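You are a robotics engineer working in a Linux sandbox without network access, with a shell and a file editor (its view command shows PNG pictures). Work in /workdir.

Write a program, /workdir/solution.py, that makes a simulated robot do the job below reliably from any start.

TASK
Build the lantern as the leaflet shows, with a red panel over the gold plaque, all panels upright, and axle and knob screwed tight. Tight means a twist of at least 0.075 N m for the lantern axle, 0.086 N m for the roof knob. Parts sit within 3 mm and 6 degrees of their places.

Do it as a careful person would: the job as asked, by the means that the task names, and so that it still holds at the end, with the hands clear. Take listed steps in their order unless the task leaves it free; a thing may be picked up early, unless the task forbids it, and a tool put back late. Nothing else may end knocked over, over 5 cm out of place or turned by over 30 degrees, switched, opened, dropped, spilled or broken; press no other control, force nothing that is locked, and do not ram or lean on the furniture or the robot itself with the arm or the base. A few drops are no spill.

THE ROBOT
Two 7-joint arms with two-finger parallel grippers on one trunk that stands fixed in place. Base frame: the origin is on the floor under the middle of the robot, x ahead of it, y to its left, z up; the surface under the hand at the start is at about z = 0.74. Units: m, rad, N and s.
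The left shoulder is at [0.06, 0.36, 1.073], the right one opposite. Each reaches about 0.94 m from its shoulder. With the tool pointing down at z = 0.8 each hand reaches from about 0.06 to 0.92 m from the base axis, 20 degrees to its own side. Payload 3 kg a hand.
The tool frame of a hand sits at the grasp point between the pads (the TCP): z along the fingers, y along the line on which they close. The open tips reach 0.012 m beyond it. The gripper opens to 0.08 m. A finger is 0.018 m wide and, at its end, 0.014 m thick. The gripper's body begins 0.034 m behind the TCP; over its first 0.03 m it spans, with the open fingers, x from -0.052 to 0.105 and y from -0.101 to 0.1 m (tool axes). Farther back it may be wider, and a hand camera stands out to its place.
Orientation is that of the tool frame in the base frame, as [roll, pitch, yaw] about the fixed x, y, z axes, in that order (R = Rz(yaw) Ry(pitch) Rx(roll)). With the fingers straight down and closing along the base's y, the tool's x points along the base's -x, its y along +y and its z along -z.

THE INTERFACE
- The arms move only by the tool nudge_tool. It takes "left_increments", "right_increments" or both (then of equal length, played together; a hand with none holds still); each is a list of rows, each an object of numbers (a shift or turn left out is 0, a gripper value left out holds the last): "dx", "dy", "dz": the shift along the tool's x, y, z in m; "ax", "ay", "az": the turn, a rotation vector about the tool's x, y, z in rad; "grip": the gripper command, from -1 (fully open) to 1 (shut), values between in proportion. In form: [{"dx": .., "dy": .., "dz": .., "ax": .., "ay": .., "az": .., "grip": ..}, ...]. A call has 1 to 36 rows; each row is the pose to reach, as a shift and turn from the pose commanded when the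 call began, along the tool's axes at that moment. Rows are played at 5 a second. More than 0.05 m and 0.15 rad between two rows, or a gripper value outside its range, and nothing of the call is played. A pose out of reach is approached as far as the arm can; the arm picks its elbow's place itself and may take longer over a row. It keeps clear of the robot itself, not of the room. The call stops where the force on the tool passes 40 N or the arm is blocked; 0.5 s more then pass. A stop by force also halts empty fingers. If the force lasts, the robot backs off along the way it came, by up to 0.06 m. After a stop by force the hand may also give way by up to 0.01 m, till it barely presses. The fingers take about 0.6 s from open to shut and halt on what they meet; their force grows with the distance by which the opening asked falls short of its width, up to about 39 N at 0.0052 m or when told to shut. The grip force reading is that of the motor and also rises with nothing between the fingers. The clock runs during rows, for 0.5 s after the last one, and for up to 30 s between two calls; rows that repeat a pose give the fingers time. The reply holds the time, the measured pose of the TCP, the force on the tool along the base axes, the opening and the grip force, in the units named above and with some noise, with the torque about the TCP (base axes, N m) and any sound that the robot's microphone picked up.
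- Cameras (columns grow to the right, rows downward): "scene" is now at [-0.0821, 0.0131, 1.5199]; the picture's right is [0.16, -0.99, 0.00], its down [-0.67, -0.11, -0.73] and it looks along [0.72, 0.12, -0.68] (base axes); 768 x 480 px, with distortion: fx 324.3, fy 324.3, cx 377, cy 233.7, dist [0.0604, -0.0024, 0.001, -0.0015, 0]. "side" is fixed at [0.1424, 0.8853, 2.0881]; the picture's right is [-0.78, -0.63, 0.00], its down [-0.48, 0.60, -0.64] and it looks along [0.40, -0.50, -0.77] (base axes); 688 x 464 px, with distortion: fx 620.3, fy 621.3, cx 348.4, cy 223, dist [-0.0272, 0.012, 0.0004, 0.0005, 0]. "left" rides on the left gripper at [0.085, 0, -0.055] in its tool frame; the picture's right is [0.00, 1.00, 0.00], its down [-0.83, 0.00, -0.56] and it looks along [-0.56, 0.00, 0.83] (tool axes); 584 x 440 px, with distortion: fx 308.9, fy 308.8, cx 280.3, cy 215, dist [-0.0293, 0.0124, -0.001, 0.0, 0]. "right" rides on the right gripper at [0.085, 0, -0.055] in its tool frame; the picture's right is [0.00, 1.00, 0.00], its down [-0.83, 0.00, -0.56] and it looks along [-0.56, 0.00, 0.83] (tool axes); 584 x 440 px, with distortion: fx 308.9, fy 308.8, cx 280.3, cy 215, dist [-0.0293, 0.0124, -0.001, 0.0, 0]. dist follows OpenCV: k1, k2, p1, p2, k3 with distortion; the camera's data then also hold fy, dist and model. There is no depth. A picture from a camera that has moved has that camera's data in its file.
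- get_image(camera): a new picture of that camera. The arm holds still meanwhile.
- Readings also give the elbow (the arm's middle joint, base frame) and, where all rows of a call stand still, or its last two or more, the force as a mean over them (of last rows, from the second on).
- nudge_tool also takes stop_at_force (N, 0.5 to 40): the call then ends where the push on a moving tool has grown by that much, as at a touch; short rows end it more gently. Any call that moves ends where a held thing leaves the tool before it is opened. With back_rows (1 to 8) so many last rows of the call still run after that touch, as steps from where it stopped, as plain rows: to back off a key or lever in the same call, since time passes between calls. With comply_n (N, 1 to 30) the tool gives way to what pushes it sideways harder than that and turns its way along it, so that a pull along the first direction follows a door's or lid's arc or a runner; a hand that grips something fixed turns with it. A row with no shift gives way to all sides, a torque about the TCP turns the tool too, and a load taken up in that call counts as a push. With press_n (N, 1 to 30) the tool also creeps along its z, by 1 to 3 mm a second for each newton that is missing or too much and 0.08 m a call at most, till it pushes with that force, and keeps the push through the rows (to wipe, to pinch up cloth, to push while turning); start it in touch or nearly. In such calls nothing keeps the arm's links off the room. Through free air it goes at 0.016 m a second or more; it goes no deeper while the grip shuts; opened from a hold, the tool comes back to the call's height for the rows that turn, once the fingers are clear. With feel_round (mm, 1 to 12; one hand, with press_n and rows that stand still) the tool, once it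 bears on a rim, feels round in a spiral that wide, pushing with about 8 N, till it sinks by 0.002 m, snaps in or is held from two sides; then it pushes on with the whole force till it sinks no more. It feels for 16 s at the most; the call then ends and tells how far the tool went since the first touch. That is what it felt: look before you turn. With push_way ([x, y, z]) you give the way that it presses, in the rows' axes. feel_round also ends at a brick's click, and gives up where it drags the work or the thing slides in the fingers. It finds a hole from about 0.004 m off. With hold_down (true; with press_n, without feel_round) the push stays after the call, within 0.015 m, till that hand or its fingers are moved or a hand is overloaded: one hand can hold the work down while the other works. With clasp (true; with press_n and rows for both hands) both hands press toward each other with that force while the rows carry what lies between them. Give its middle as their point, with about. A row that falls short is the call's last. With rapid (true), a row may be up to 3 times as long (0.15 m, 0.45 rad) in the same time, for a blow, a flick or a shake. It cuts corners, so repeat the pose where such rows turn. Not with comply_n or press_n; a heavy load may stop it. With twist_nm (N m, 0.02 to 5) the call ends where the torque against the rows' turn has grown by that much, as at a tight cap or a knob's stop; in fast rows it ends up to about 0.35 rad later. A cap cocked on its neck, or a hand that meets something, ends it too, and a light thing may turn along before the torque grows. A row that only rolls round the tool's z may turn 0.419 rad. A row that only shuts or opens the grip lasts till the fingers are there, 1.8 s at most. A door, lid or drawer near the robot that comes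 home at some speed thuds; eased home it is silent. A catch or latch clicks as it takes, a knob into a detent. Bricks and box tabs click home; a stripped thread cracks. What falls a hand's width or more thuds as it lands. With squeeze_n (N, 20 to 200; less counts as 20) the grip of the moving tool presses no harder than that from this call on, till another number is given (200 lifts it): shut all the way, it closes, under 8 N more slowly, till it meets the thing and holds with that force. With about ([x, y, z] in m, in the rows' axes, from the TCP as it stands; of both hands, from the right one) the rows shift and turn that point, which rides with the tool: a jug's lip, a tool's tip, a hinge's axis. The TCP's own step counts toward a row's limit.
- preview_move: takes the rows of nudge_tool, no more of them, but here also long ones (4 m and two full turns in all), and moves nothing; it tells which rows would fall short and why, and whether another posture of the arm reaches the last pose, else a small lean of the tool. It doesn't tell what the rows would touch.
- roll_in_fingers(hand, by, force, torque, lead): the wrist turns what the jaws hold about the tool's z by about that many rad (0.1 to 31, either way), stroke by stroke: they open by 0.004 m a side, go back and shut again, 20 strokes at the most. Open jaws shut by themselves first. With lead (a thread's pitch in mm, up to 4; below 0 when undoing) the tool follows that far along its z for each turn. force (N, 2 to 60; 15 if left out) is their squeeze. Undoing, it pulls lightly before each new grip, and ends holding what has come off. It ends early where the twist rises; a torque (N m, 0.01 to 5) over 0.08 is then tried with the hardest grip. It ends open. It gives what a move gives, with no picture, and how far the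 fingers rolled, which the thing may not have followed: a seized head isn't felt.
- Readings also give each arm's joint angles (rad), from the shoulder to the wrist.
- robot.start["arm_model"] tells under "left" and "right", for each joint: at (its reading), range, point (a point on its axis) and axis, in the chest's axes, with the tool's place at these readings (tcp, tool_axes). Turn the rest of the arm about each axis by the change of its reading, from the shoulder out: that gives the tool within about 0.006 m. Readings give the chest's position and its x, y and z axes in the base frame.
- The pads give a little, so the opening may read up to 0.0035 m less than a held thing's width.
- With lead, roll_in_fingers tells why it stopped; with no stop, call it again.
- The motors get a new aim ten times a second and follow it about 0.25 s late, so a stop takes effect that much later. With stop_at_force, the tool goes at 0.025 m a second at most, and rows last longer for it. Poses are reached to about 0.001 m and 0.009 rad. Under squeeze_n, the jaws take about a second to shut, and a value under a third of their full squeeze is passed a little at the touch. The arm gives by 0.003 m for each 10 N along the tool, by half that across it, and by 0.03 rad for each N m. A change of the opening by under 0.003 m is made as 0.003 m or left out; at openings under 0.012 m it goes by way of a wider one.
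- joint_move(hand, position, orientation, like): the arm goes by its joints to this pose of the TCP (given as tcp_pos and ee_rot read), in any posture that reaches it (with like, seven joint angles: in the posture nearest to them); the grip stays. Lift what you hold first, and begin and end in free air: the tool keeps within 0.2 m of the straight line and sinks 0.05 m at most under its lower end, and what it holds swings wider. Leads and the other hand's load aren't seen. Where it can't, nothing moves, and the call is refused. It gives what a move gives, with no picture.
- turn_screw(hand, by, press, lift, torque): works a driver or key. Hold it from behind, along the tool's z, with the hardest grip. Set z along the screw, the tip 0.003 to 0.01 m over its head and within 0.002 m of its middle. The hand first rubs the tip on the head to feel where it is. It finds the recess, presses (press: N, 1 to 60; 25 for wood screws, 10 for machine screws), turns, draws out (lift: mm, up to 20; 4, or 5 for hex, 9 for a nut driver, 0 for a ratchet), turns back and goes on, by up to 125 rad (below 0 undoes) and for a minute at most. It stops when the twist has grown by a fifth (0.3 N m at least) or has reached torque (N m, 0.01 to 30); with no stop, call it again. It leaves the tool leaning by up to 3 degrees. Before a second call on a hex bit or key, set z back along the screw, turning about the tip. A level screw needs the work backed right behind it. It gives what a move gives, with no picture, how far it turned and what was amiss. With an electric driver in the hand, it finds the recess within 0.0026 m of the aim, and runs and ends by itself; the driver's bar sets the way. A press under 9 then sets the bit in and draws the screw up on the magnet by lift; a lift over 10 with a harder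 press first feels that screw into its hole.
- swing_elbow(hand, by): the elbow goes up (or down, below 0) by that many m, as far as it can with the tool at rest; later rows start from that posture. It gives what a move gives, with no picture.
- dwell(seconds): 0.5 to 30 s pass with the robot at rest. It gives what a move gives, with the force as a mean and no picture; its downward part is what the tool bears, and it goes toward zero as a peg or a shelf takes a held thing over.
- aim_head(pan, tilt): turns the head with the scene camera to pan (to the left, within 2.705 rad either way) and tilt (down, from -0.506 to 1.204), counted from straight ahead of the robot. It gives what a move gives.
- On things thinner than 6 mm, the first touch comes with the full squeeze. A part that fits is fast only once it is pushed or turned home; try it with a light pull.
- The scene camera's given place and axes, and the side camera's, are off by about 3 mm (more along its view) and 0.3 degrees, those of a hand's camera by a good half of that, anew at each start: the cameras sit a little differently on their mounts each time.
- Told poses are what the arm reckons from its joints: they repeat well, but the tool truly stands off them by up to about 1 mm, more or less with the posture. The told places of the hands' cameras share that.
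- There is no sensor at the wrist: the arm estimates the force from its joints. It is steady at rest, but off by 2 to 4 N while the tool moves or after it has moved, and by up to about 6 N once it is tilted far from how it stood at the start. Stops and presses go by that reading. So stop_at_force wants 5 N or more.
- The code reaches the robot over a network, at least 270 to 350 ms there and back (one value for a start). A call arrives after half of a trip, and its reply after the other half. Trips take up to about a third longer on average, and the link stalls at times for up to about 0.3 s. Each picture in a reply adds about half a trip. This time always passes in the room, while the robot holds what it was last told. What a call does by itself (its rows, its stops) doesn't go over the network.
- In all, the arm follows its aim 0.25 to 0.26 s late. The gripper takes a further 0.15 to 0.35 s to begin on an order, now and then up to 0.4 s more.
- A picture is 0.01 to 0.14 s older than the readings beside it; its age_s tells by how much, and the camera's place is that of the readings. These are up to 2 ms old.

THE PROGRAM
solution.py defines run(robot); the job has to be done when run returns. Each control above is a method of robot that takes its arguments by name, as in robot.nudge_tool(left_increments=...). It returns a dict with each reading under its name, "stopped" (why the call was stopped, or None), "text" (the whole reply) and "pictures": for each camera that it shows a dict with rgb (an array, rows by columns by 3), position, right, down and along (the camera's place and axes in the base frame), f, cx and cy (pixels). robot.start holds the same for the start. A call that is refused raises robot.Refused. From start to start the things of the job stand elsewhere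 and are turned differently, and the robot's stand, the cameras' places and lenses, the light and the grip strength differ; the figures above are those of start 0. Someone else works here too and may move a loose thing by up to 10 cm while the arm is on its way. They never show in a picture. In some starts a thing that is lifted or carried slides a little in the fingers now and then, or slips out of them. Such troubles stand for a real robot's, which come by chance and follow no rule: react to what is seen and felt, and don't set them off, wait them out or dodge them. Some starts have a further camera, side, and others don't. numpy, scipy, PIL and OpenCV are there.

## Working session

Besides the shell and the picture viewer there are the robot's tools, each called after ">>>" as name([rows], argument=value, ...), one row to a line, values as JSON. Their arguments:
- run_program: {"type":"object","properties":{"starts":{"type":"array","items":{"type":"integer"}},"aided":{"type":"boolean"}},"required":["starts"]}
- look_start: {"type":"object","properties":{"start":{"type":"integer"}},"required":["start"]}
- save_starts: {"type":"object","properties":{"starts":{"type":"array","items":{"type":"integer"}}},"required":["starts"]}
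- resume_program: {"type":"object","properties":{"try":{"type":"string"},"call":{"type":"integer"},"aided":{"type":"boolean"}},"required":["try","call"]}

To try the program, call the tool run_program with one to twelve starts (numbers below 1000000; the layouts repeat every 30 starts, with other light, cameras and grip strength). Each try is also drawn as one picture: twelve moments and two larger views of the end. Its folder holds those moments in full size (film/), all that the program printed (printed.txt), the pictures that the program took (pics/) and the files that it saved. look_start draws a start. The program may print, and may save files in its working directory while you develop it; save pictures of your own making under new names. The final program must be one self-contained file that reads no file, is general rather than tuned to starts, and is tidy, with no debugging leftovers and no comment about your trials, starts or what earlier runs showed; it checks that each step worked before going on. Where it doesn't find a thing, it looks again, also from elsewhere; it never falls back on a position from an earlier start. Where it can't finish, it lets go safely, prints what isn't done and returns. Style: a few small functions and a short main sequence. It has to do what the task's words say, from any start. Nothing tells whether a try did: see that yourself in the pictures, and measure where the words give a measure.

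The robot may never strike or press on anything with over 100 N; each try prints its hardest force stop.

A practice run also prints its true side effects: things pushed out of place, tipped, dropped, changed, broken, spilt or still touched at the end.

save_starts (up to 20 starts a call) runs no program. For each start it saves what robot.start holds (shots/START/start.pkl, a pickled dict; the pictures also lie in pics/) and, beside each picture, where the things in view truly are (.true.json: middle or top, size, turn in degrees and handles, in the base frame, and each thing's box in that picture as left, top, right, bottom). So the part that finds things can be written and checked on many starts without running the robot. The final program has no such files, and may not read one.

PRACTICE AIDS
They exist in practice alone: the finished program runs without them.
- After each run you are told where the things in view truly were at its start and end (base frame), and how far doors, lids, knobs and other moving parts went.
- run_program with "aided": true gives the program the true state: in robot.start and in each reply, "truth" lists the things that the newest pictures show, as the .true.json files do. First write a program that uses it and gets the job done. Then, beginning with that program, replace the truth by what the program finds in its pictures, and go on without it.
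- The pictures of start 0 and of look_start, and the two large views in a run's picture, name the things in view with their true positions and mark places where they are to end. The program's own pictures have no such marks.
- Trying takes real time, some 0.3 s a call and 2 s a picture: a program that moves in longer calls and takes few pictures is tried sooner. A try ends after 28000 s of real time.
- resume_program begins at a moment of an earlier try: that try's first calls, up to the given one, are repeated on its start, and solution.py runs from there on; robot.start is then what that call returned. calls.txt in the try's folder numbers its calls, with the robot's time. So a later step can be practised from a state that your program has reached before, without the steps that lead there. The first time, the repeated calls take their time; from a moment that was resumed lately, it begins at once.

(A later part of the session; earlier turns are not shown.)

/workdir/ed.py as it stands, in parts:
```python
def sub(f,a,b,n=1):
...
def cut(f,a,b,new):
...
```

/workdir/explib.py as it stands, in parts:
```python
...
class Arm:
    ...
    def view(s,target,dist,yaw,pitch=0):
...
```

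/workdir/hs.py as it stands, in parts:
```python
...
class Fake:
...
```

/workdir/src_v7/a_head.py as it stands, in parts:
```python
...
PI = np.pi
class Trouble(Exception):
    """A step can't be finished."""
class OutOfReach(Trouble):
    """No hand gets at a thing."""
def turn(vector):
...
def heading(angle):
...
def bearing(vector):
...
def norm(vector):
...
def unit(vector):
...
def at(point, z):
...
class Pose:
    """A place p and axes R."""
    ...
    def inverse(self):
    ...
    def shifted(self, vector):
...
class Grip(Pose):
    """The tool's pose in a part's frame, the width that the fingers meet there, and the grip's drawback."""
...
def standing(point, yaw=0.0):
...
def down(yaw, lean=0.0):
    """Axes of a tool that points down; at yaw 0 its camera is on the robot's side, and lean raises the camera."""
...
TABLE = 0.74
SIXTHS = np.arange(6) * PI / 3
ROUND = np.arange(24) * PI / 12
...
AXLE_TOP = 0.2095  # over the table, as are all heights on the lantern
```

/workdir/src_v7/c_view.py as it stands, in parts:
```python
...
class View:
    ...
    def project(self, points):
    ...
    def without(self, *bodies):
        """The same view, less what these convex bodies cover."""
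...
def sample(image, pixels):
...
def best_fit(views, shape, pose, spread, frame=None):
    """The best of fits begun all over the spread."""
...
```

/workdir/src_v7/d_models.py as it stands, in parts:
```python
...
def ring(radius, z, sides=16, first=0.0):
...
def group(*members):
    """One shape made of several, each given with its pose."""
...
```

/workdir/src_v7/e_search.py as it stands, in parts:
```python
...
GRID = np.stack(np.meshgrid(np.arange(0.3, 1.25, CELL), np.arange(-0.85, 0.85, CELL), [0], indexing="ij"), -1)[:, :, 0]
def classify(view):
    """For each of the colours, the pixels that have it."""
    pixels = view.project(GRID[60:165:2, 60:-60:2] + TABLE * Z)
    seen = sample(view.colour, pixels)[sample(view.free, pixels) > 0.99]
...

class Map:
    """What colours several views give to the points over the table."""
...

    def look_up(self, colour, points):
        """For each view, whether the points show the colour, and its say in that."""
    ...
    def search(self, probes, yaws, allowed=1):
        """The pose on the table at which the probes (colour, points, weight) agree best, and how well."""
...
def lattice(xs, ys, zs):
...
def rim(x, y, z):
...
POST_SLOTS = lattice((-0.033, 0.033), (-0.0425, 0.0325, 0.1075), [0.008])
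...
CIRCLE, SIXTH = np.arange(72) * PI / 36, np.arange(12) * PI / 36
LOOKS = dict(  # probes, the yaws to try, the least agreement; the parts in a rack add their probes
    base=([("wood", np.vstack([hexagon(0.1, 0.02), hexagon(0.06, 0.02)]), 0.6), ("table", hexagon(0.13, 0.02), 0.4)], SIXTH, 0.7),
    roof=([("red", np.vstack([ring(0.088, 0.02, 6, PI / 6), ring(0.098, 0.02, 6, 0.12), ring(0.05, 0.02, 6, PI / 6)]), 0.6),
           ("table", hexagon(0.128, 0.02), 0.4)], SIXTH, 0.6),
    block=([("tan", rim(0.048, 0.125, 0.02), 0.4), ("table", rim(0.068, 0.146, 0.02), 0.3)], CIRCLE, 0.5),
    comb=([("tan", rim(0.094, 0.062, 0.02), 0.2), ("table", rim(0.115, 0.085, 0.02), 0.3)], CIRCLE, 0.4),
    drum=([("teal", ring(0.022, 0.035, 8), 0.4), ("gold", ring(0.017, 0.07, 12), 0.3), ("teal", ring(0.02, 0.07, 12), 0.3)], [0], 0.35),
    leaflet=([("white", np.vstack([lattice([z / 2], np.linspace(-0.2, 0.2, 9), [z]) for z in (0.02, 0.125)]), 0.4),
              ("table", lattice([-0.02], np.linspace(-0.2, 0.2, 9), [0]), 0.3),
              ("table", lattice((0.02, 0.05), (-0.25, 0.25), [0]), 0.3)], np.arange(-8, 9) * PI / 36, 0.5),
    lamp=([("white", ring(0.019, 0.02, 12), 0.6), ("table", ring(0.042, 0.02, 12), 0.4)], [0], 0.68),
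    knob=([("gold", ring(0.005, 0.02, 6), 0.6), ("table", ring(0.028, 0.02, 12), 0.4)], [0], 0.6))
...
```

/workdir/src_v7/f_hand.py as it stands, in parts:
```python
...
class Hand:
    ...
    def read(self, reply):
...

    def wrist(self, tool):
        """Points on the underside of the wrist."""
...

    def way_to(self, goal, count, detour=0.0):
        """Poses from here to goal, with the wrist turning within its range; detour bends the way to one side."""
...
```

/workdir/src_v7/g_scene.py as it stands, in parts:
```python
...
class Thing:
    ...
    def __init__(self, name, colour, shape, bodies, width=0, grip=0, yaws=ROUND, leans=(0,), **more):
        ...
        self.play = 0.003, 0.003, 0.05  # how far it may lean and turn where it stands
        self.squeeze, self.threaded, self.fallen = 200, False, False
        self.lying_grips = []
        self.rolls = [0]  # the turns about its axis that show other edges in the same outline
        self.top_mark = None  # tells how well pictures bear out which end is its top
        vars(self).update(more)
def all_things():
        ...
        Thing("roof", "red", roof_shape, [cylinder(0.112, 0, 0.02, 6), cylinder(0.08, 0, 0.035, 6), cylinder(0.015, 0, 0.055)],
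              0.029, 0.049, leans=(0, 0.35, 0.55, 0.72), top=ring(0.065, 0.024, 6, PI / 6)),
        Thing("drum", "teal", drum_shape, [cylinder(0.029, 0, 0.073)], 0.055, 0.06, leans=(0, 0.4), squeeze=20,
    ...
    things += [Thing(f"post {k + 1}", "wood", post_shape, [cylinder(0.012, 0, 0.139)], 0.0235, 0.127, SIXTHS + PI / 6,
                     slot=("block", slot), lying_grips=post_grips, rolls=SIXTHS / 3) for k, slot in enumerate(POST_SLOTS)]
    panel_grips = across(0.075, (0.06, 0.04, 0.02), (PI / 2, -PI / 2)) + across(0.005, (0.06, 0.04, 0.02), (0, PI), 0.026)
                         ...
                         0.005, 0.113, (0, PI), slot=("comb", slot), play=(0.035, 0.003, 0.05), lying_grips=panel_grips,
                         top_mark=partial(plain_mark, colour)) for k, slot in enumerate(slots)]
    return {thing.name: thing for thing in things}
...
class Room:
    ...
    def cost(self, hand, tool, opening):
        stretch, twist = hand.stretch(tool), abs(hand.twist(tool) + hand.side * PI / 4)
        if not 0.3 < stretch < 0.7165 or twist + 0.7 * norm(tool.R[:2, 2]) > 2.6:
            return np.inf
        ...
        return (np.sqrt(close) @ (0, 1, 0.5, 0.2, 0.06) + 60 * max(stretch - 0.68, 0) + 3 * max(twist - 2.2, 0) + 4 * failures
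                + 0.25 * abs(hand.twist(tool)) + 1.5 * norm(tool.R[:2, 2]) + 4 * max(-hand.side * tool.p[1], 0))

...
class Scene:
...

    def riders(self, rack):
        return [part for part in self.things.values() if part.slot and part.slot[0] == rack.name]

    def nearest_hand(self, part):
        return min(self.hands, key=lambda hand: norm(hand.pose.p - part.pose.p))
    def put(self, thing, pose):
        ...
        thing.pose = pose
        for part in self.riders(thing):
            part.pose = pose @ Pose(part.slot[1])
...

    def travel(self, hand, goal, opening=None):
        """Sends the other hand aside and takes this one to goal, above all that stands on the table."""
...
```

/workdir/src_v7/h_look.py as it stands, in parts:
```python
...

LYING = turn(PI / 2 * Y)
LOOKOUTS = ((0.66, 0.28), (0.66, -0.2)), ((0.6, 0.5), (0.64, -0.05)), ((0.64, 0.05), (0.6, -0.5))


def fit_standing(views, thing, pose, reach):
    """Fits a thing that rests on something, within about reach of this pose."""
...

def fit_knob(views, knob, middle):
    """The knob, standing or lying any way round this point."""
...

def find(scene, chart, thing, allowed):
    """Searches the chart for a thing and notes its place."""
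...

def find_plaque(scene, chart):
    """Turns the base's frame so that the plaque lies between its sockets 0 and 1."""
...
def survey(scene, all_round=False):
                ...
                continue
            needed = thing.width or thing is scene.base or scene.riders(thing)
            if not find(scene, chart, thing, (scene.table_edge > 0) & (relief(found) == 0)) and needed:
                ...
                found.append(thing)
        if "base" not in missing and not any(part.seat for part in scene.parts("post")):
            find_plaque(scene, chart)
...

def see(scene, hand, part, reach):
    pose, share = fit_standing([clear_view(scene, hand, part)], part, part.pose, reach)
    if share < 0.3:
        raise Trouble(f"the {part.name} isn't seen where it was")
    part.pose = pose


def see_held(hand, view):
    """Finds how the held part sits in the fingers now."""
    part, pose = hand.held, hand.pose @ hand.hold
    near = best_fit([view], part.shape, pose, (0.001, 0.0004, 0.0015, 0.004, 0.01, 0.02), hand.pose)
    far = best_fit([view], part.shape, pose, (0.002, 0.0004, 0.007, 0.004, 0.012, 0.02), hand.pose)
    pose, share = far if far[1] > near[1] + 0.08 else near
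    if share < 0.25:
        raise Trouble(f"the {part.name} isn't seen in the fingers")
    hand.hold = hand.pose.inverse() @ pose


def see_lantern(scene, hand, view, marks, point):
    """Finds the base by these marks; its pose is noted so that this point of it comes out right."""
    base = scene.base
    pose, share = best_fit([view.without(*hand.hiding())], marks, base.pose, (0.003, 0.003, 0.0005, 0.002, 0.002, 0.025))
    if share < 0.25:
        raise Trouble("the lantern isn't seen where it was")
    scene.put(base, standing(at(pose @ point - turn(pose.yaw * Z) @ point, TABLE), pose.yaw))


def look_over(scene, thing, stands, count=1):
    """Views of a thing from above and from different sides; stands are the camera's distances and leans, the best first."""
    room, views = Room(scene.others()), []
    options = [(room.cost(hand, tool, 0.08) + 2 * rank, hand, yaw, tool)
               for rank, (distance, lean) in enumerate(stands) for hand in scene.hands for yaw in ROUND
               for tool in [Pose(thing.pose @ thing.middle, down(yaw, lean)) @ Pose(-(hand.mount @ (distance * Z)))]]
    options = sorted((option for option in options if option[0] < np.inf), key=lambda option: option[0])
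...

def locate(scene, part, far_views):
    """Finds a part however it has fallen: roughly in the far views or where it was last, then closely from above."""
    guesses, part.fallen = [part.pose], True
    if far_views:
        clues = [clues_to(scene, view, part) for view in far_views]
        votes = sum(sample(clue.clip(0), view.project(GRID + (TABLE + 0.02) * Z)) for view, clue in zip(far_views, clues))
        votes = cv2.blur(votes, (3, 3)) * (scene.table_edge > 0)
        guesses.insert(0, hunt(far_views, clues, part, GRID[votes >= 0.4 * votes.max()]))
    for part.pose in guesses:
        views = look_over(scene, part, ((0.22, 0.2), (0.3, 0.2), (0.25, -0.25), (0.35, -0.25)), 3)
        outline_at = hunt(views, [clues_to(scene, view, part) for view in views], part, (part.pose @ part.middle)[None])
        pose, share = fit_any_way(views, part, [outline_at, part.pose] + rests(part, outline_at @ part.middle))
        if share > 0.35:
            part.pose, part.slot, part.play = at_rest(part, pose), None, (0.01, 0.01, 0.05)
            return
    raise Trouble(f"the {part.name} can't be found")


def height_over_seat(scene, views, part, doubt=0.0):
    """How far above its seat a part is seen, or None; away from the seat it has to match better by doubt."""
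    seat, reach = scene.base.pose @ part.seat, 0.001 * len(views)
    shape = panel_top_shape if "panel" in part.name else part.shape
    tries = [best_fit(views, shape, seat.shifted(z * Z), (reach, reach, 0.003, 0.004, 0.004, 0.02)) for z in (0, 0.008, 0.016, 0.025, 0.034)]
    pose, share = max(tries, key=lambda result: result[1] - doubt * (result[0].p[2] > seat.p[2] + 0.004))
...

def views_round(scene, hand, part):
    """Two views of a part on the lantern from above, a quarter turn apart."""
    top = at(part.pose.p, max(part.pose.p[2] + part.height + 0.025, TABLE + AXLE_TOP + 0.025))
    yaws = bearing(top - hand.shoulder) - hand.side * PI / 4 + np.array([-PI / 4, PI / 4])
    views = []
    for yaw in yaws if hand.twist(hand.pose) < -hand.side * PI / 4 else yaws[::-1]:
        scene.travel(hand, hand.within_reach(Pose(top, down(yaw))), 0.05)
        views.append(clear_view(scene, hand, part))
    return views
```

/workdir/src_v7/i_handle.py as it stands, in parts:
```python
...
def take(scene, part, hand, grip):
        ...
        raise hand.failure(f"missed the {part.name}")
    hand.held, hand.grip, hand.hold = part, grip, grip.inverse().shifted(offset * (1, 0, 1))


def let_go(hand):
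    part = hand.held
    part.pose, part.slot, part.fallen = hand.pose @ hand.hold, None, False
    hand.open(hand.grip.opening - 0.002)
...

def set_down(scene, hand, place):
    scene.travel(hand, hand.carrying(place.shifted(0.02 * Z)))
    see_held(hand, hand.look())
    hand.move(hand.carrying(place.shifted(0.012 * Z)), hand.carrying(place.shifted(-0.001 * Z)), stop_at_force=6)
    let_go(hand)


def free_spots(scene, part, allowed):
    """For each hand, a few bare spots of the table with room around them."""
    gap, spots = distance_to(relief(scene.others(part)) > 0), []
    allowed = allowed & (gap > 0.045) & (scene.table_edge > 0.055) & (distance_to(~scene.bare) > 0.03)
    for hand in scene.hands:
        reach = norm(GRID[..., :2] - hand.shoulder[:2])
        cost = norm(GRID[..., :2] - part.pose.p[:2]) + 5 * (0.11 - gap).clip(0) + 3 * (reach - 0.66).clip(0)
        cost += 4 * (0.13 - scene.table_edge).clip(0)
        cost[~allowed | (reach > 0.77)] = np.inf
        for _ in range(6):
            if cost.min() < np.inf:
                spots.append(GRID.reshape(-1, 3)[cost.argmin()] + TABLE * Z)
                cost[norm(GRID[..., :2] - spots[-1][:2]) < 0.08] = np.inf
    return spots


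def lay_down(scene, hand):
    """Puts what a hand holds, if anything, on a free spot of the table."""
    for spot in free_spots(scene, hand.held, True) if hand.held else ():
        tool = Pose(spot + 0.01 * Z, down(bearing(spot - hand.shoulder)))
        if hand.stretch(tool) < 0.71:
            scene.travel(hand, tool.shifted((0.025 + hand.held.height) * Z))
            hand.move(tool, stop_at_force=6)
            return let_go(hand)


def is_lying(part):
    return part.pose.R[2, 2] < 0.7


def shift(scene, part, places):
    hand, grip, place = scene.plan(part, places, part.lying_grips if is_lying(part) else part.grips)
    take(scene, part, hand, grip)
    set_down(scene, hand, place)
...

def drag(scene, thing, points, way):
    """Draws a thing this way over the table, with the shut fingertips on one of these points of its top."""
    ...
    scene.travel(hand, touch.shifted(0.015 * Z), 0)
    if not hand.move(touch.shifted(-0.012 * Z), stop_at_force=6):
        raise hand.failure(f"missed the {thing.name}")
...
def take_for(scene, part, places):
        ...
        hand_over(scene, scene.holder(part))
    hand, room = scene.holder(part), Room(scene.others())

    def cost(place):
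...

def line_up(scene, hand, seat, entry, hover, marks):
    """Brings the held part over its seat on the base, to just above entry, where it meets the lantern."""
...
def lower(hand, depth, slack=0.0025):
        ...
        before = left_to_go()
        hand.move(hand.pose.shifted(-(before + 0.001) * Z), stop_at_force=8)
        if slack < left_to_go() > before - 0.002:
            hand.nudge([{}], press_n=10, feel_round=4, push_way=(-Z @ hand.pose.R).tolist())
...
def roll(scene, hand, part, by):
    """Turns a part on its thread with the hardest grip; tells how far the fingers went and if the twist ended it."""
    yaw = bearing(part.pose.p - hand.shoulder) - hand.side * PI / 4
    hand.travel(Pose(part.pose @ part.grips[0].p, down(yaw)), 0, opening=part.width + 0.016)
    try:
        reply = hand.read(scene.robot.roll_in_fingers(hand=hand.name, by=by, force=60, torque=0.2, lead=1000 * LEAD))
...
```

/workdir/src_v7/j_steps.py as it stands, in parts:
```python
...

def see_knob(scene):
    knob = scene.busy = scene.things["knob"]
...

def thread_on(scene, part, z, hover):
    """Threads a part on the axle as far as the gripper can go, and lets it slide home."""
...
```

```bash
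cd /workdir && python - <<'E'
from ed import *
# --- search
sub('e_search.py','GRID[60:165:2, 60:-60:2]','GRID[50:175:2, 30:-30:2]')
sub('e_search.py','''    def look_up(self, colour, points):''','''    def hide(self, bodies):
        self.views, self.layers = [view.without(*bodies) for view in self.views], {}

    def look_up(self, colour, points):''')
sub('e_search.py','np.arange(-8, 9) * PI / 36, 0.5)','np.arange(-2, 3) * PI / 36, 0.5)')
sub('e_search.py','the least agreement; the parts in a rack add their probes','the least agreement')
sub('e_search.py','''    block=([("tan", rim(0.048, 0.125, 0.02), 0.4), ("table", rim(0.068, 0.146, 0.02), 0.3)], CIRCLE, 0.5),
    comb=([("tan", rim(0.094, 0.062, 0.02), 0.2), ("table", rim(0.115, 0.085, 0.02), 0.3)], CIRCLE, 0.4),''',
'''    block=([("tan", rim(0.048, 0.125, 0.02), 0.57), ("table", rim(0.068, 0.146, 0.02), 0.43)], CIRCLE, 0.5),
    comb=([("tan", rim(0.094, 0.062, 0.02), 0.4), ("table", rim(0.115, 0.085, 0.02), 0.6)], CIRCLE, 0.45),''')
# --- hand
sub('f_hand.py','''    def wrist(self, tool):''','''    def bend(self, tool):
        """The sine of the wrist's bend toward the robot; it bends only a little the other way."""
        line = self.joints(tool)[1] - self.shoulder
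        upper, fore, length = 0.3266, 0.3928, norm(line)
        pitch = np.arccos(line[2] / length) + np.arccos(min((length ** 2 + fore ** 2 - upper ** 2) / (2 * length * fore), 1)) + 0.212
        return tool.R[:, 2] @ (np.cos(pitch) * heading(bearing(line)) - np.sin(pitch) * Z)

    def wrist(self, tool):''')
sub('f_hand.py','''    def way_to(self''','''    def touch(self, goal, force=6):
        """Creeps toward goal; tells if it met something."""
        return self.move(goal, pace=0.0025, stop_at_force=force)

    def way_to(self''')
# --- scene
sub('g_scene.py','''        if not 0.3 < stretch < 0.7165 or twist + 0.7 * norm(tool.R[:2, 2]) > 2.6:''',
'''        if not 0.3 < stretch < 0.7165 or twist + 0.7 * norm(tool.R[:2, 2]) > 2.6 or (bend := hand.bend(tool)) < -0.3:''')
sub('g_scene.py','''+ 0.25 * abs(hand.twist(tool)) + 1.5 * norm(tool.R[:2, 2])''','''+ 4 * max(-bend, 0) + 0.25 * abs(hand.twist(tool)) + 1.5 * norm(tool.R[:2, 2])''')
E
python - <<'E'
from hs import *
sc=Scene(Fake())
for run in ('028_start102','028_start79','028_start76','028_start90'):
    L=open(f'/workdir/runs/{run}/log.txt').read().split('\n')
    for i,l in enumerate(L):
        m=re.match(r"\[(\d+) .*\] nudge (\w) .*? \[([^\]]*)\] F .* q \[([^\]]*)\]",l)
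        if m:
            q=np.array(m[4].split(),float)
            if q[5]<0.3: print(run[-3:],m[1],m[2],m[3],q)
E
```

```text
102 53 r 0.5522, -0.3695, 0.776 [ 0.1  0.6 -0.1  2.6 -0.1 -0.6  0.1]
102 55 r 0.5525, -0.3693, 0.7727 [-0.1  0.6  0.   2.6 -0.  -0.6 -0. ]
102 56 r 0.5524, -0.3696, 0.7727 [-0.1  0.6  0.   2.6 -0.  -0.6 -0. ]
102 57 r 0.5522, -0.3697, 0.8419 [-0.1  0.3  0.   2.7 -0.  -0.4 -0. ]
102 91 r 0.4719, -0.404, 0.7565 [-0.2  0.4  0.1  2.6 -0.2  0.1 -0.4]
102 93 r 0.4718, -0.4041, 0.7565 [-0.2  0.4  0.1  2.6 -0.2  0.1 -0.4]
102 107 r 0.5549, -0.39, 0.7761 [-0.2  0.6  0.1  2.6  0.  -0.6 -0.1]
102 109 r 0.5553, -0.3904, 0.766 [-0.1  0.6  0.1  2.6 -0.  -0.6 -0.1]
102 110 r 0.5555, -0.3902, 0.7659 [-0.1  0.6  0.1  2.6 -0.  -0.6 -0.1]
102 111 r 0.5555, -0.3909, 0.836 [-0.2  0.4  0.1  2.7 -0.1 -0.4 -0. ]
102 143 r 0.5084, -0.3433, 0.8094 [-0.9  0.5  0.6  2.7 -0.8 -0.3 -0.4]
102 145 r 0.5076, -0.344, 0.7563 [-0.7  0.7  0.4  2.6 -0.7 -0.4 -0.5]
102 147 r 0.5076, -0.3441, 0.7564 [-0.7  0.7  0.4  2.6 -0.7 -0.4 -0.5]
t79 87 l 0.6063, 0.3319, 0.7933 [-0.1  0.5  0.1  2.3 -1.   0.1  1.2]
t79 88 l 0.6068, 0.3329, 0.7788 [-0.1  0.5  0.   2.3 -1.   0.1  1.2]
t79 89 l 0.5902, 0.3558, 0.8116 [-0.2  0.4  0.1  2.4 -0.9  0.1  1.1]
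t79 205 r 0.6111, -0.0049, 0.8092 [ 0.4  0.6  0.2  2.  -0.4  0.2  0.4]
t76 32 r 0.5867, -0.2254, 0.808 [ 1.   0.7 -0.8  2.4 -0.6 -0.3  1.2]
t76 34 r 0.5859, -0.2247, 0.7567 [ 1.   0.8 -0.8  2.4 -0.5 -0.4  1.2]
t76 36 r 0.5859, -0.2247, 0.7568 [ 1.   0.8 -0.8  2.4 -0.5 -0.4  1.2]
t90 42 r 0.6869, -0.4463, 0.7771 [-0.4  0.7  0.3  2.1  0.3 -0.3 -0.5]
t90 44 r 0.6868, -0.4454, 0.755 [-0.4  0.8  0.3  2.1  0.2 -0.3 -0.5]
t90 45 r 0.6864, -0.4456, 0.755 [-0.4  0.8  0.3  2.1  0.2 -0.3 -0.5]
t90 46 r 0.6859, -0.4441, 0.8232 [-0.3  0.6  0.2  2.2  0.3 -0.2 -0.4]
t90 52 l 0.6025, 0.0351, 0.8073 [ 0.5  0.6  0.   2.1 -0.1  0.2  0.1]
```

```bash
cd /workdir && python - <<'E'
from ed import *
sub('g_scene.py','(bend := hand.bend(tool)) < -0.3','(bend := hand.bend(tool)) < -0.42')
sub('g_scene.py','''        self.squeeze, self.threaded, self.fallen = 200, False, False
''','''        self.squeeze, self.threaded, self.fallen = 200, False, False
        self.spin = 0.02  # how far it may turn as the fingers shut
        self.spots = lattice(0.8 * self.points[:, 0].max() * np.array([-1, 0, 1]), [0], (0.062, 0.118))  # where its colour shows
''')
sub('g_scene.py','top=ring(0.065, 0.024, 6, PI / 6)),','top=ring(0.065, 0.024, 6, PI / 6), spin=0.12, spots=LOOKS["roof"][0][0][1]),')
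cut('g_scene.py','    def riders(self, rack):','    def nearest_hand','''    def riders(self, thing):
        """The parts that a rack or the base bears, each with its pose on it."""
        if thing is self.base:
            return [(part, part.seat) for part in self.things.values() if part.seat]
        return [(part, Pose(part.slot[1])) for part in self.things.values() if part.slot and part.slot[0] == thing.name]

''')
cut('g_scene.py','        for part in self.riders(thing):','    def travel(self, hand','''        for part, place in self.riders(thing):
            part.pose = pose @ place

''')
cut('h_look.py','def find(scene, chart','def find_plaque','''def near(point, reach):
    return norm(GRID[..., :2] - point[:2]) < reach


def find(scene, chart, thing, allowed):
    """Searches the chart for a thing with the parts that show on it, and notes its place."""
    probes, yaws, least = LOOKS[thing.name]
    riders = scene.riders(thing)
    riders = [rider for rider in riders if rider[0].name == "roof"] or [rider for rider in riders if rider[0].lying_grips and 0.1 < rider[0].height < 0.15]
    if riders:
        probes = [(colour, points, weight / 2) for colour, points, weight in probes]
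        probes += [(part.colour, place @ part.spots, 0.5 / len(riders)) for part, place in riders]
    shape = thing.shape
    if riders and thing is scene.base:
        shape, least = group((shape, Pose((0, 0, 0))), *[(part.shape, place) for part, place in riders]), 0.45
    if thing.pose and not thing.width and shape:
        yaws, allowed = thing.pose.yaw + np.arange(-6, 6) * PI / 36, allowed & near(thing.pose.p, 0.25)
    pose, score = chart.search(probes, yaws, allowed)
    close = [view for view in chart.views if view.camera.p[2] < 1.35]
    if thing.name == "knob":
        pose, share = fit_knob(close, thing, pose.p)
    elif shape:
        pose, share = fit_standing(close, shape, thing.play, pose, 0.005)
        if thing.pose and (again := fit_standing(close, shape, thing.play, thing.pose, 0.003))[1] > max(share - 0.1, 0.3):
            pose, share = again
        pose = standing(at(pose.p, TABLE), pose.yaw)
    found = score > least or shape and share > 0.3 and score > 0.6 * least
    if found:
        scene.put(thing, pose)
    return found


''')
cut('h_look.py','def fit_standing','def fit_knob','''def fit_standing(views, shape, play, pose, reach):
    """Fits a thing that rests on something, within about reach of this pose."""
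    return best_fit(views, shape, pose, (reach, reach, 0.0008, *play), standing(pose.p, pose.yaw))


''')
cut('h_look.py','''            needed = thing.width or''','''        if "base" not in missing''','''            if thing.name == "drum":
                chart.hide([part.pose @ body for bearer in found for part, _ in scene.riders(bearer) for body in part.bodies])
            if find(scene, chart, thing, (scene.table_edge > 0) & (relief(found) == 0)):
                found.append(thing)
            elif thing.width or thing is scene.base or scene.riders(thing):
                missing.append(thing.name)
''')
sub('e_search.py','''    drum=([("teal", ring(0.022, 0.035, 8), 0.4), ("gold", ring(0.017, 0.07, 12), 0.3), ("teal", ring(0.02, 0.07, 12), 0.3)], [0], 0.35),
''','')
sub('e_search.py','''    lamp=([("white"''','''    drum=([("teal", ring(0.022, 0.035, 8), 0.4), ("gold", ring(0.017, 0.07, 12), 0.3), ("teal", ring(0.02, 0.07, 12), 0.3)], [0], 0.35),
    lamp=([("white"''')
E
sed -n '/^def survey/,/^def clear_view/p' src/h_look.py; cat t_search.py
```

```text
def survey(scene, all_round=False):
    """Finds all that stands on the table; for what it misses it looks again from elsewhere. Gives the hands' views."""
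    views = []
    for spots in LOOKOUTS:
        for hand, spot in sorted(zip(scene.hands, spots), key=lambda move: abs(move[0].pose.p[1]) - abs(move[1][1])):
            scene.cross(hand, hand.within_reach(Pose((*spot, 1.12), down(0, 0.35))), None if hand.held else 0.08)
        views += [hand.look().without(*hand.hiding()) for hand in scene.hands]
        if all_round and spots != LOOKOUTS[-1]:
            continue
        chart = Map(views + [View(scene.robot.get_image(camera="scene")["pictures"]["scene"])])
        find_table(scene, chart)
        missing, found = [], []
        for thing in map(scene.things.get, LOOKS):
            if thing.seat or thing.fallen or scene.holder(thing):
                continue
            if thing.name == "drum":
                chart.hide([part.pose @ body for bearer in found for part, _ in scene.riders(bearer) for body in part.bodies])
            if find(scene, chart, thing, (scene.table_edge > 0) & (relief(found) == 0)):
                found.append(thing)
            elif thing.width or thing is scene.base or scene.riders(thing):
                missing.append(thing.name)
        if "base" not in missing and not any(part.seat for part in scene.parts("post")):
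            find_plaque(scene, chart)
        if not missing and scene.plaque_known:
            return views
    raise Trouble("can't find the " + " or the ".join(missing or ["plaque"]))


def clear_view(scene, hand, thing):
exec(open('dv.py').read())
def fingers(tool,o):
    return [tool@np.array([(a*x,s*(o/2+y),z) for a in(1,-1) for x,y,z in((.01,-.001,.013),(.01,.015,.013),(.012,-.001,-.04),(.012,.03,-.04))]) for s in(1,-1)]
def views_survey(s):
    run=f'007_start{s}'; vs=[V(run,n) for n in('002_left','003_right','004_scene')]
    return [v.without(*fingers(v.tool,.08)) for v in vs[:2]]+vs[2:]
def views_start(s):
    st=pickle.load(open(f'shots/{s}/start.pkl','rb'))['pictures']; out=[]
    for n,p in st.items():
        v=View(p); v.rgb=p['rgb']
        out.append(v.without(*fingers(v.camera@MOUNT.inverse(),.08)) if n in('left','right') else v)
    return out
def test(s,vs):
    t=time.time(); M=Map(vs); T=truth(s); line=f'{s:2d}'; found={}
    tr={'base':T('base')[0]['centre'],'roof':T('lantern roof')[0]['centre'],'lamp':(T('lamp') or [{'centre':None}])[0]['centre'],'drum':(T('drum') or [{'centre':None}])[0]['centre'],'comb':np.mean([t['centre'] for t in T('silk')],0)}
    y=np.radians(T('post')[0]['yaw']); tr['block']=np.mean([t['centre'] for t in T('post')],0)-.0325*heading(y+PI/2)
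    allowed=np.ones(GRID.shape[:2])
    for n,(pr,yaws) in LOOKS.items():
        P,sc=M.search(pr,yaws,allowed); found[n]=P
        loc=P.inverse()@GRID; ext=dict(block=(.056,.134),comb=(.1,.069),leaflet=(.03,.21)).get(n)
        allowed*=~((abs(loc[...,:2])<np.array(ext)+.005).all(-1) if ext else norm(loc[...,:2])<dict(base=.105,roof=.1).get(n,.035))
        line+=f' {n} {sc:.2f}'+(f' e{norm((P.p-tr[n])[:2])*1e3:3.0f}' if tr.get(n) is not None else f' {P.p[0]:.2f},{P.p[1]:.2f}')
        if n=='block': line+=f' {np.degrees(wrap(P.yaw-y)):.0f}d'
        if n=='comb': line+=f' {np.degrees(wrap(P.yaw-np.radians(T("silk")[0]["yaw"]))):.0f}d'
    print(line,f'{time.time()-t:.0f}s'); return M,found
if __name__=='__main__':
    ims=[]
    for s in range(30,36):
        M,found=test(s,views_survey(s))
        if s in(30,33):
            pal=dict(table=(200,170,140),white=(255,255,255),wood=(60,80,150),dark=(30,30,70),red=(0,0,255),tan=(100,170,210),gold=(0,230,255),teal=(120,160,0))
            ims.append(np.hstack([cv2.resize(sum(c[k][...,None]*np.array(pal[k]) for k in pal).astype(np.uint8)[::(-1 if i<2 else 1),::(-1 if i<2 else 1)],(584,440)) for i,c in enumerate(M.classes)]))
    cv2.imwrite('tmp/a.png',np.vstack(ims))
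```

```bash
cd /workdir && python - <<'E'
from ed import *
sub('g_scene.py','''        self.spots = lattice(0.8 * self.points[:, 0].max() * np.array([-1, 0, 1]), [0], (0.062, 0.118))  # where its colour shows
''','''        self.spots = []  # where its colour shows when a rack or the base bears it
''')
sub('g_scene.py','''lying_grips=post_grips, rolls=SIXTHS / 3) for k, slot in enumerate(POST_SLOTS)]''','''lying_grips=post_grips, rolls=SIXTHS / 3, spots=lattice([0], [0], (0.062, 0.118)))
               for k, slot in enumerate(POST_SLOTS)]''')
sub('g_scene.py','''top_mark=partial(plain_mark, colour)) for k, slot in enumerate(slots)]''','''top_mark=partial(plain_mark, colour), spots=lattice((-0.03, 0, 0.03), [0], (0.062, 0.118)))
                   for k, slot in enumerate(slots)]''')
cut('h_look.py','''    riders = scene.riders(thing)
''','    pose, score = chart.search','''    shape, riders = thing.shape, [(part, place) for part, place in scene.riders(thing) if len(part.spots) and not part.fallen]
    riders = [(part, place) for part, place in riders if part.name == "roof"] or riders
    if riders:
        probes = [(colour, points, weight / 2) for colour, points, weight in probes]
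        probes += [(part.colour, place @ part.spots, 0.5 / len(riders)) for part, place in riders]
    if thing is scene.base and thing.pose:
        yaws = thing.pose.yaw + np.arange(-6, 6) * PI / 36
    if thing is scene.base and riders:
        shape = group((shape, Pose((0, 0, 0))), *[(part.shape, place) for part, place in riders])
        allowed, least = allowed & near(thing.pose.p, 0.15), 0.45
''')
sub('h_look.py','''            if find(scene, chart, thing, (scene.table_edge > 0) & (relief(found) == 0)):
                found.append(thing)
            elif thing.width or thing is scene.base or scene.riders(thing):
                missing.append(thing.name)
''','''            needed = thing.width or thing is scene.base or any(not part.fallen for part, _ in scene.riders(thing))
            if not find(scene, chart, thing, (scene.table_edge > 0) & (relief(found) == 0)) and needed:
                missing.append(thing.name)
            elif thing.pose:
                found.append(thing)
''')
cut('h_look.py','def see(scene, hand, part, reach):','def look_over','''def see(scene, hand, part, reach):
    """Finds a part close to where it is thought to be."""
    views = [clear_view(scene, hand, part)]
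    close, wide = (fit_standing(views, part.shape, part.play, part.pose, k * reach) for k in (1, 3))
    pose, share = wide if wide[1] > close[1] + 0.15 else close
    if share < 0.3:
        raise Trouble(f"the {part.name} isn't seen where it was")
    part.pose = pose


def see_held(hand, view):
    """Finds how the held part sits in the fingers now."""
    part, pose = hand.held, hand.pose @ hand.hold
    out = unit(np.cross(hand.pose.R[:, 1], pose.R[:, 2]))
    frame = Pose(hand.pose.p, np.c_[out, np.cross(pose.R[:, 2], out), pose.R[:, 2]])
    close = best_fit([view], part.shape, pose, (0.001, 0.0004, 0.0015, 0.004, 0.01, part.spin), frame)
    wide = best_fit([view], part.shape, pose, (0.002, 0.0004, 0.007, 0.004, 0.012, part.spin), frame)
    pose, share = wide if wide[1] > close[1] + 0.08 else close
    if share < 0.25:
        raise Trouble(f"the {part.name} isn't seen in the fingers")
    hand.hold = hand.pose.inverse() @ pose


def see_lantern(scene, views, marks, point):
    """Finds the base by these marks; its pose is noted so that this point of it comes out right."""
    base = scene.base
    pose, share = best_fit(views, marks, base.pose, (0.003, 0.003, 0.0005, 0.002, 0.002, 0.025))
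    if share < 0.25:
        raise Trouble("the lantern isn't seen where it was")
    scene.put(base, standing(at(pose @ point - turn(pose.yaw * Z) @ point, TABLE), pose.yaw))


''')
cut('h_look.py','def locate(scene','def height_over_seat','''def locate(scene, part, far_views):
    """Finds a part however it has fallen: roughly in the far views or where it was last, then closely from above."""
    guesses, best, part.fallen = [part.pose], (part.pose, 0), True
    if far_views:
        clues = [clues_to(scene, view, part) for view in far_views]
        votes = sum(sample(clue.clip(0), view.project(GRID + (TABLE + 0.02) * Z)) for view, clue in zip(far_views, clues))
        votes = cv2.blur(votes, (3, 3)) * (scene.table_edge > 0)
        guesses.insert(int(bool(part.seat or part.slot)), hunt(far_views, clues, part, GRID[votes >= 0.4 * votes.max()]))
    for part.pose in guesses:
        with suppress(OutOfReach):
            views = look_over(scene, part, ((0.22, 0.2), (0.3, 0.2), (0.25, -0.25), (0.35, -0.25)), 3)
            outline_at = hunt(views, [clues_to(scene, view, part) for view in views], part, (part.pose @ part.middle)[None])
            result = fit_any_way(views, part, [outline_at, part.pose] + rests(part, outline_at @ part.middle))
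            best = max(best, result, key=lambda option: option[1])
        if best[1] > 0.5:
            break
    part.pose = at_rest(part, best[0]) if best[1] > 0.35 else guesses[0]
    if best[1] <= 0.35:
        raise Trouble(f"the {part.name} can't be found")
    part.slot, part.play = None, (0.01, 0.01, 0.05)


''')
cut('h_look.py','def views_round','','''def views_round(scene, hand, part):
    """Two views of a part on the lantern from above: with the hand as it is turned, and a quarter turn on."""
    top = at(part.pose.p, max(part.pose.p[2] + part.height + 0.025, TABLE + AXLE_TOP + 0.025))
    yaw, views = bearing(hand.pose.R[:, 1]) - PI / 2, []
    for quarter in (0, np.copysign(PI / 2, hand.twist(Pose(top, down(yaw))) + hand.side * PI / 4)):
        scene.travel(hand, hand.within_reach(Pose(top, down(yaw - quarter))), 0.05)
        views.append(clear_view(scene, hand, part))
    return views


''')
E
grep -n "see_lantern\|fit_standing\|riders" src/*.py
```

```text
src/g_scene.py:130:    def riders(self, thing):
src/g_scene.py:142:        for part, place in self.riders(thing):
src/h_look.py:7:def fit_standing(views, shape, play, pose, reach):
src/h_look.py:26:    shape, riders = thing.shape, [(part, place) for part, place in scene.riders(thing) if len(part.spots) and not part.fallen]
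src/h_look.py:27:    riders = [(part, place) for part, place in riders if part.name == "roof"] or riders
src/h_look.py:28:    if riders:
src/h_look.py:30:        probes += [(part.colour, place @ part.spots, 0.5 / len(riders)) for part, place in riders]
src/h_look.py:33:    if thing is scene.base and riders:
src/h_look.py:34:        shape = group((shape, Pose((0, 0, 0))), *[(part.shape, place) for part, place in riders])
src/h_look.py:41:        pose, share = fit_standing(close, shape, thing.play, pose, 0.005)
src/h_look.py:42:        if thing.pose and (again := fit_standing(close, shape, thing.play, thing.pose, 0.003))[1] > max(share - 0.1, 0.3):
src/h_look.py:86:                chart.hide([part.pose @ body for bearer in found for part, _ in scene.riders(bearer) for body in part.bodies])
src/h_look.py:87:            needed = thing.width or thing is scene.base or any(not part.fallen for part, _ in scene.riders(thing))
src/h_look.py:113:    close, wide = (fit_standing(views, part.shape, part.play, part.pose, k * reach) for k in (1, 3))
src/h_look.py:133:def see_lantern(scene, views, marks, point):
src/i_handle.py:169:            see_lantern(scene, hand, view, marks, at(seat.p, entry))
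src/j_steps.py:119:        see_lantern(scene, hand, hand.look(), marks, AXLE_TOP * Z)
```

```bash
cd /workdir && python - <<'E'
from ed import *
sub('h_look.py','''    guesses, best, part.fallen = [part.pose], (part.pose, 0), True
''','''    guesses, best, part.fallen = [part.pose], (part.pose, LEAST_SHARE), True
''')
sub('h_look.py','''    part.pose = at_rest(part, best[0]) if best[1] > 0.35 else guesses[0]
    if best[1] <= 0.35:
        raise Trouble(f"the {part.name} can't be found")
    part.slot, part.play = None, (0.01, 0.01, 0.05)
''','''    part.pose = best[0]
    if best[1] == LEAST_SHARE:
        raise Trouble(f"the {part.name} can't be found")
    part.pose, part.slot, part.play = at_rest(part, part.pose), None, (0.01, 0.01, 0.05)
''')
sub('h_look.py','LYING = turn(PI / 2 * Y)\n','LYING = turn(PI / 2 * Y)\nLEAST_SHARE = 0.35  # of its edges, for a part to count as found\n')

sub('i_handle.py','''    hand.held, hand.grip, hand.hold = part, grip, grip.inverse().shifted(offset * (1, 0, 1))
''','''    hand.held, hand.grip, hand.hold, part.slot = part, grip, grip.inverse().shifted(offset * (1, 0, 1)), None
''')
sub('i_handle.py','part.pose, part.slot, part.fallen = hand.pose @ hand.hold, None, False','part.pose, part.fallen = hand.pose @ hand.hold, False')
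cut('i_handle.py','def set_down','def drag','''def set_down(scene, hand, place):
    scene.travel(hand, hand.carrying(place.shifted(0.02 * Z)))
    with suppress(Trouble):
        see_held(hand, hand.look())
    hand.touch(hand.carrying(place.shifted(-0.001 * Z)))
    let_go(hand)


def free_spots(scene, part, allowed=True):
    """For each hand, a few bare spots of the table with room around them."""
    gap, spots = distance_to(relief(scene.others(part)) > 0), []
    radius = norm((part.pose @ part.points - part.pose @ part.middle)[:, :2]).max()
    crowding = (5 * (0.11 - gap).clip(0) + 60 * (radius + 0.025 - gap).clip(0) + 30 * (0.03 - distance_to(~scene.bare)).clip(0)
                + 4 * (0.13 - scene.table_edge).clip(0) + norm(GRID[..., :2] - part.pose.p[:2]))
    for hand in scene.hands:
        reach = norm(GRID[..., :2] - hand.shoulder[:2])
        cost = np.where(allowed & (gap > radius + 0.01) & (scene.table_edge > 0.055) & (reach < 0.77), crowding + 3 * (reach - 0.66).clip(0), np.inf)
        for _ in range(6):
            if cost.min() < np.inf:
                spots.append(GRID.reshape(-1, 3)[cost.argmin()] + TABLE * Z)
                cost[near(spots[-1], 0.08)] = np.inf
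    if not spots:
        raise OutOfReach(f"there is no room for the {part.name}")
    return spots


def same_way_up(part, spots):
    rest = at_rest(part, Pose(TABLE * Z, part.pose.R) @ Pose(-part.middle))
    return [standing(at(spot, 0), a) @ rest for spot in spots for a in ROUND[::2]]


def easiest(scene, hand, places):
    """The place to which a hand best takes what it holds."""
    room = Room(scene.others())

    def cost(place):
        tool = hand.carrying(place)
        return room.cost(hand, tool, hand.grip.opening) + 0.15 * abs(hand.twist(tool) - hand.twist(hand.pose))
    return min(places, key=cost)


def lay_down(scene, hand):
    """Puts what a hand holds, if anything, on a free spot of the table."""
    if hand.held:
        set_down(scene, hand, easiest(scene, hand, same_way_up(hand.held, free_spots(scene, hand.held))))


def is_lying(part):
    return part.pose.R[2, 2] < 0.7


def shift(scene, part, places, grips=None):
    hand, grip, place = scene.plan(part, places, grips or (part.lying_grips if is_lying(part) else part.grips))
    take(scene, part, hand, grip)
    set_down(scene, hand, place)


''')
sub('i_handle.py','if not hand.move(touch.shifted(-0.012 * Z), stop_at_force=6):','if not hand.touch(touch.shifted(-0.012 * Z)):')
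cut('i_handle.py','''    hand, room = scene.holder(part), Room(scene.others())
''','def line_up','''    return scene.holder(part), easiest(scene, scene.holder(part), places)


''')
sub('i_handle.py','see_lantern(scene, hand, view, marks, at(seat.p, entry))','see_lantern(scene, [view.without(*hand.hiding())], marks, at(seat.p, entry))')
sub('i_handle.py','''        hand.move(hand.pose.shifted(-(before + 0.001) * Z), stop_at_force=8)
''','''        hand.move(hand.pose.shifted(-(before + 0.001) * Z), pace=0.0035, stop_at_force=8)
''')
sub('i_handle.py','''    yaw = bearing(part.pose.p - hand.shoulder) - hand.side * PI / 4
    hand.travel(Pose(part.pose @ part.grips[0].p, down(yaw)), 0, opening=part.width + 0.016)
''','''    tool = Pose(part.pose @ part.grips[0].p, down(bearing(part.pose.p - hand.shoulder) - hand.side * PI / 4))
    hand.travel(Pose(at(tool.p, hand.pose.p[2]), tool.R), 0, opening=part.width + 0.016)
    if hand.move(tool, stop_at_force=10):
        raise hand.failure(f"met something on its way to the {part.name}")
''')

cut('j_steps.py','def see_knob','def thread_on','''def see_knob(scene, knob):
    scene.busy = knob
    views = look_over(scene, knob, [(0.16, 0.4), (0.25, 0.2)])
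    spot, _ = Map(views).search(*LOOKS["knob"][:2], near(knob.pose.p, 0.04))
    pose, share = fit_knob(views, knob, spot.p)
    if share < 0.4:
        raise Trouble("the knob isn't seen where it was")
    knob.pose = pose


def stand_up(scene, knob, spots):
    """Turns the lying knob nearly upright, in a grip that leans one way at first and the other way after.

    A knob that lies badly for that is only laid down where it lies better.
    """
    grips = [Grip((-0.004, 0, 0.013), down(yaw, lean), knob.width) for yaw, lean in ((PI, 1.03), (0, -0.73))]
    places = [standing(spot + 0.0025 * Z, yaw) @ Pose((0, 0, 0), turn(0.19 * Y)) for spot in spots for yaw in ROUND[::2]]
    with suppress(OutOfReach):
        return shift(scene, knob, places, grips)
    room, poses = Room(scene.others(knob)), same_way_up(knob, spots)
    ways = [(hand, grip) for hand in scene.hands for grip in grips if any(room.cost(hand, place @ grip, grip.opening) < 9 for place in places)]
    costs = [min([np.inf] + [room.cost(hand, pose @ grip, grip.opening + 0.004) for hand, grip in ways]) for pose in poses]
    for limit in (4, 9):
        with suppress(OutOfReach):
            return shift(scene, knob, [pose for pose, cost in zip(poses, costs) if cost < limit])
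    raise OutOfReach("no hand stands the knob up")


def ready_knob(scene, knob, allowed):
    """Has the knob stand upright on one of the allowed cells."""
    for _ in range(7):
        if not knob.fallen:
            see_knob(scene, knob)
        if is_lying(knob):
            stand_up(scene, knob, free_spots(scene, knob, allowed))
        elif not (distance_to(allowed) + ~allowed)[cells(knob.pose.p[None])]:
            return
    raise Trouble("the knob doesn't stand up")


''')
E
```

```text
(no output)
```

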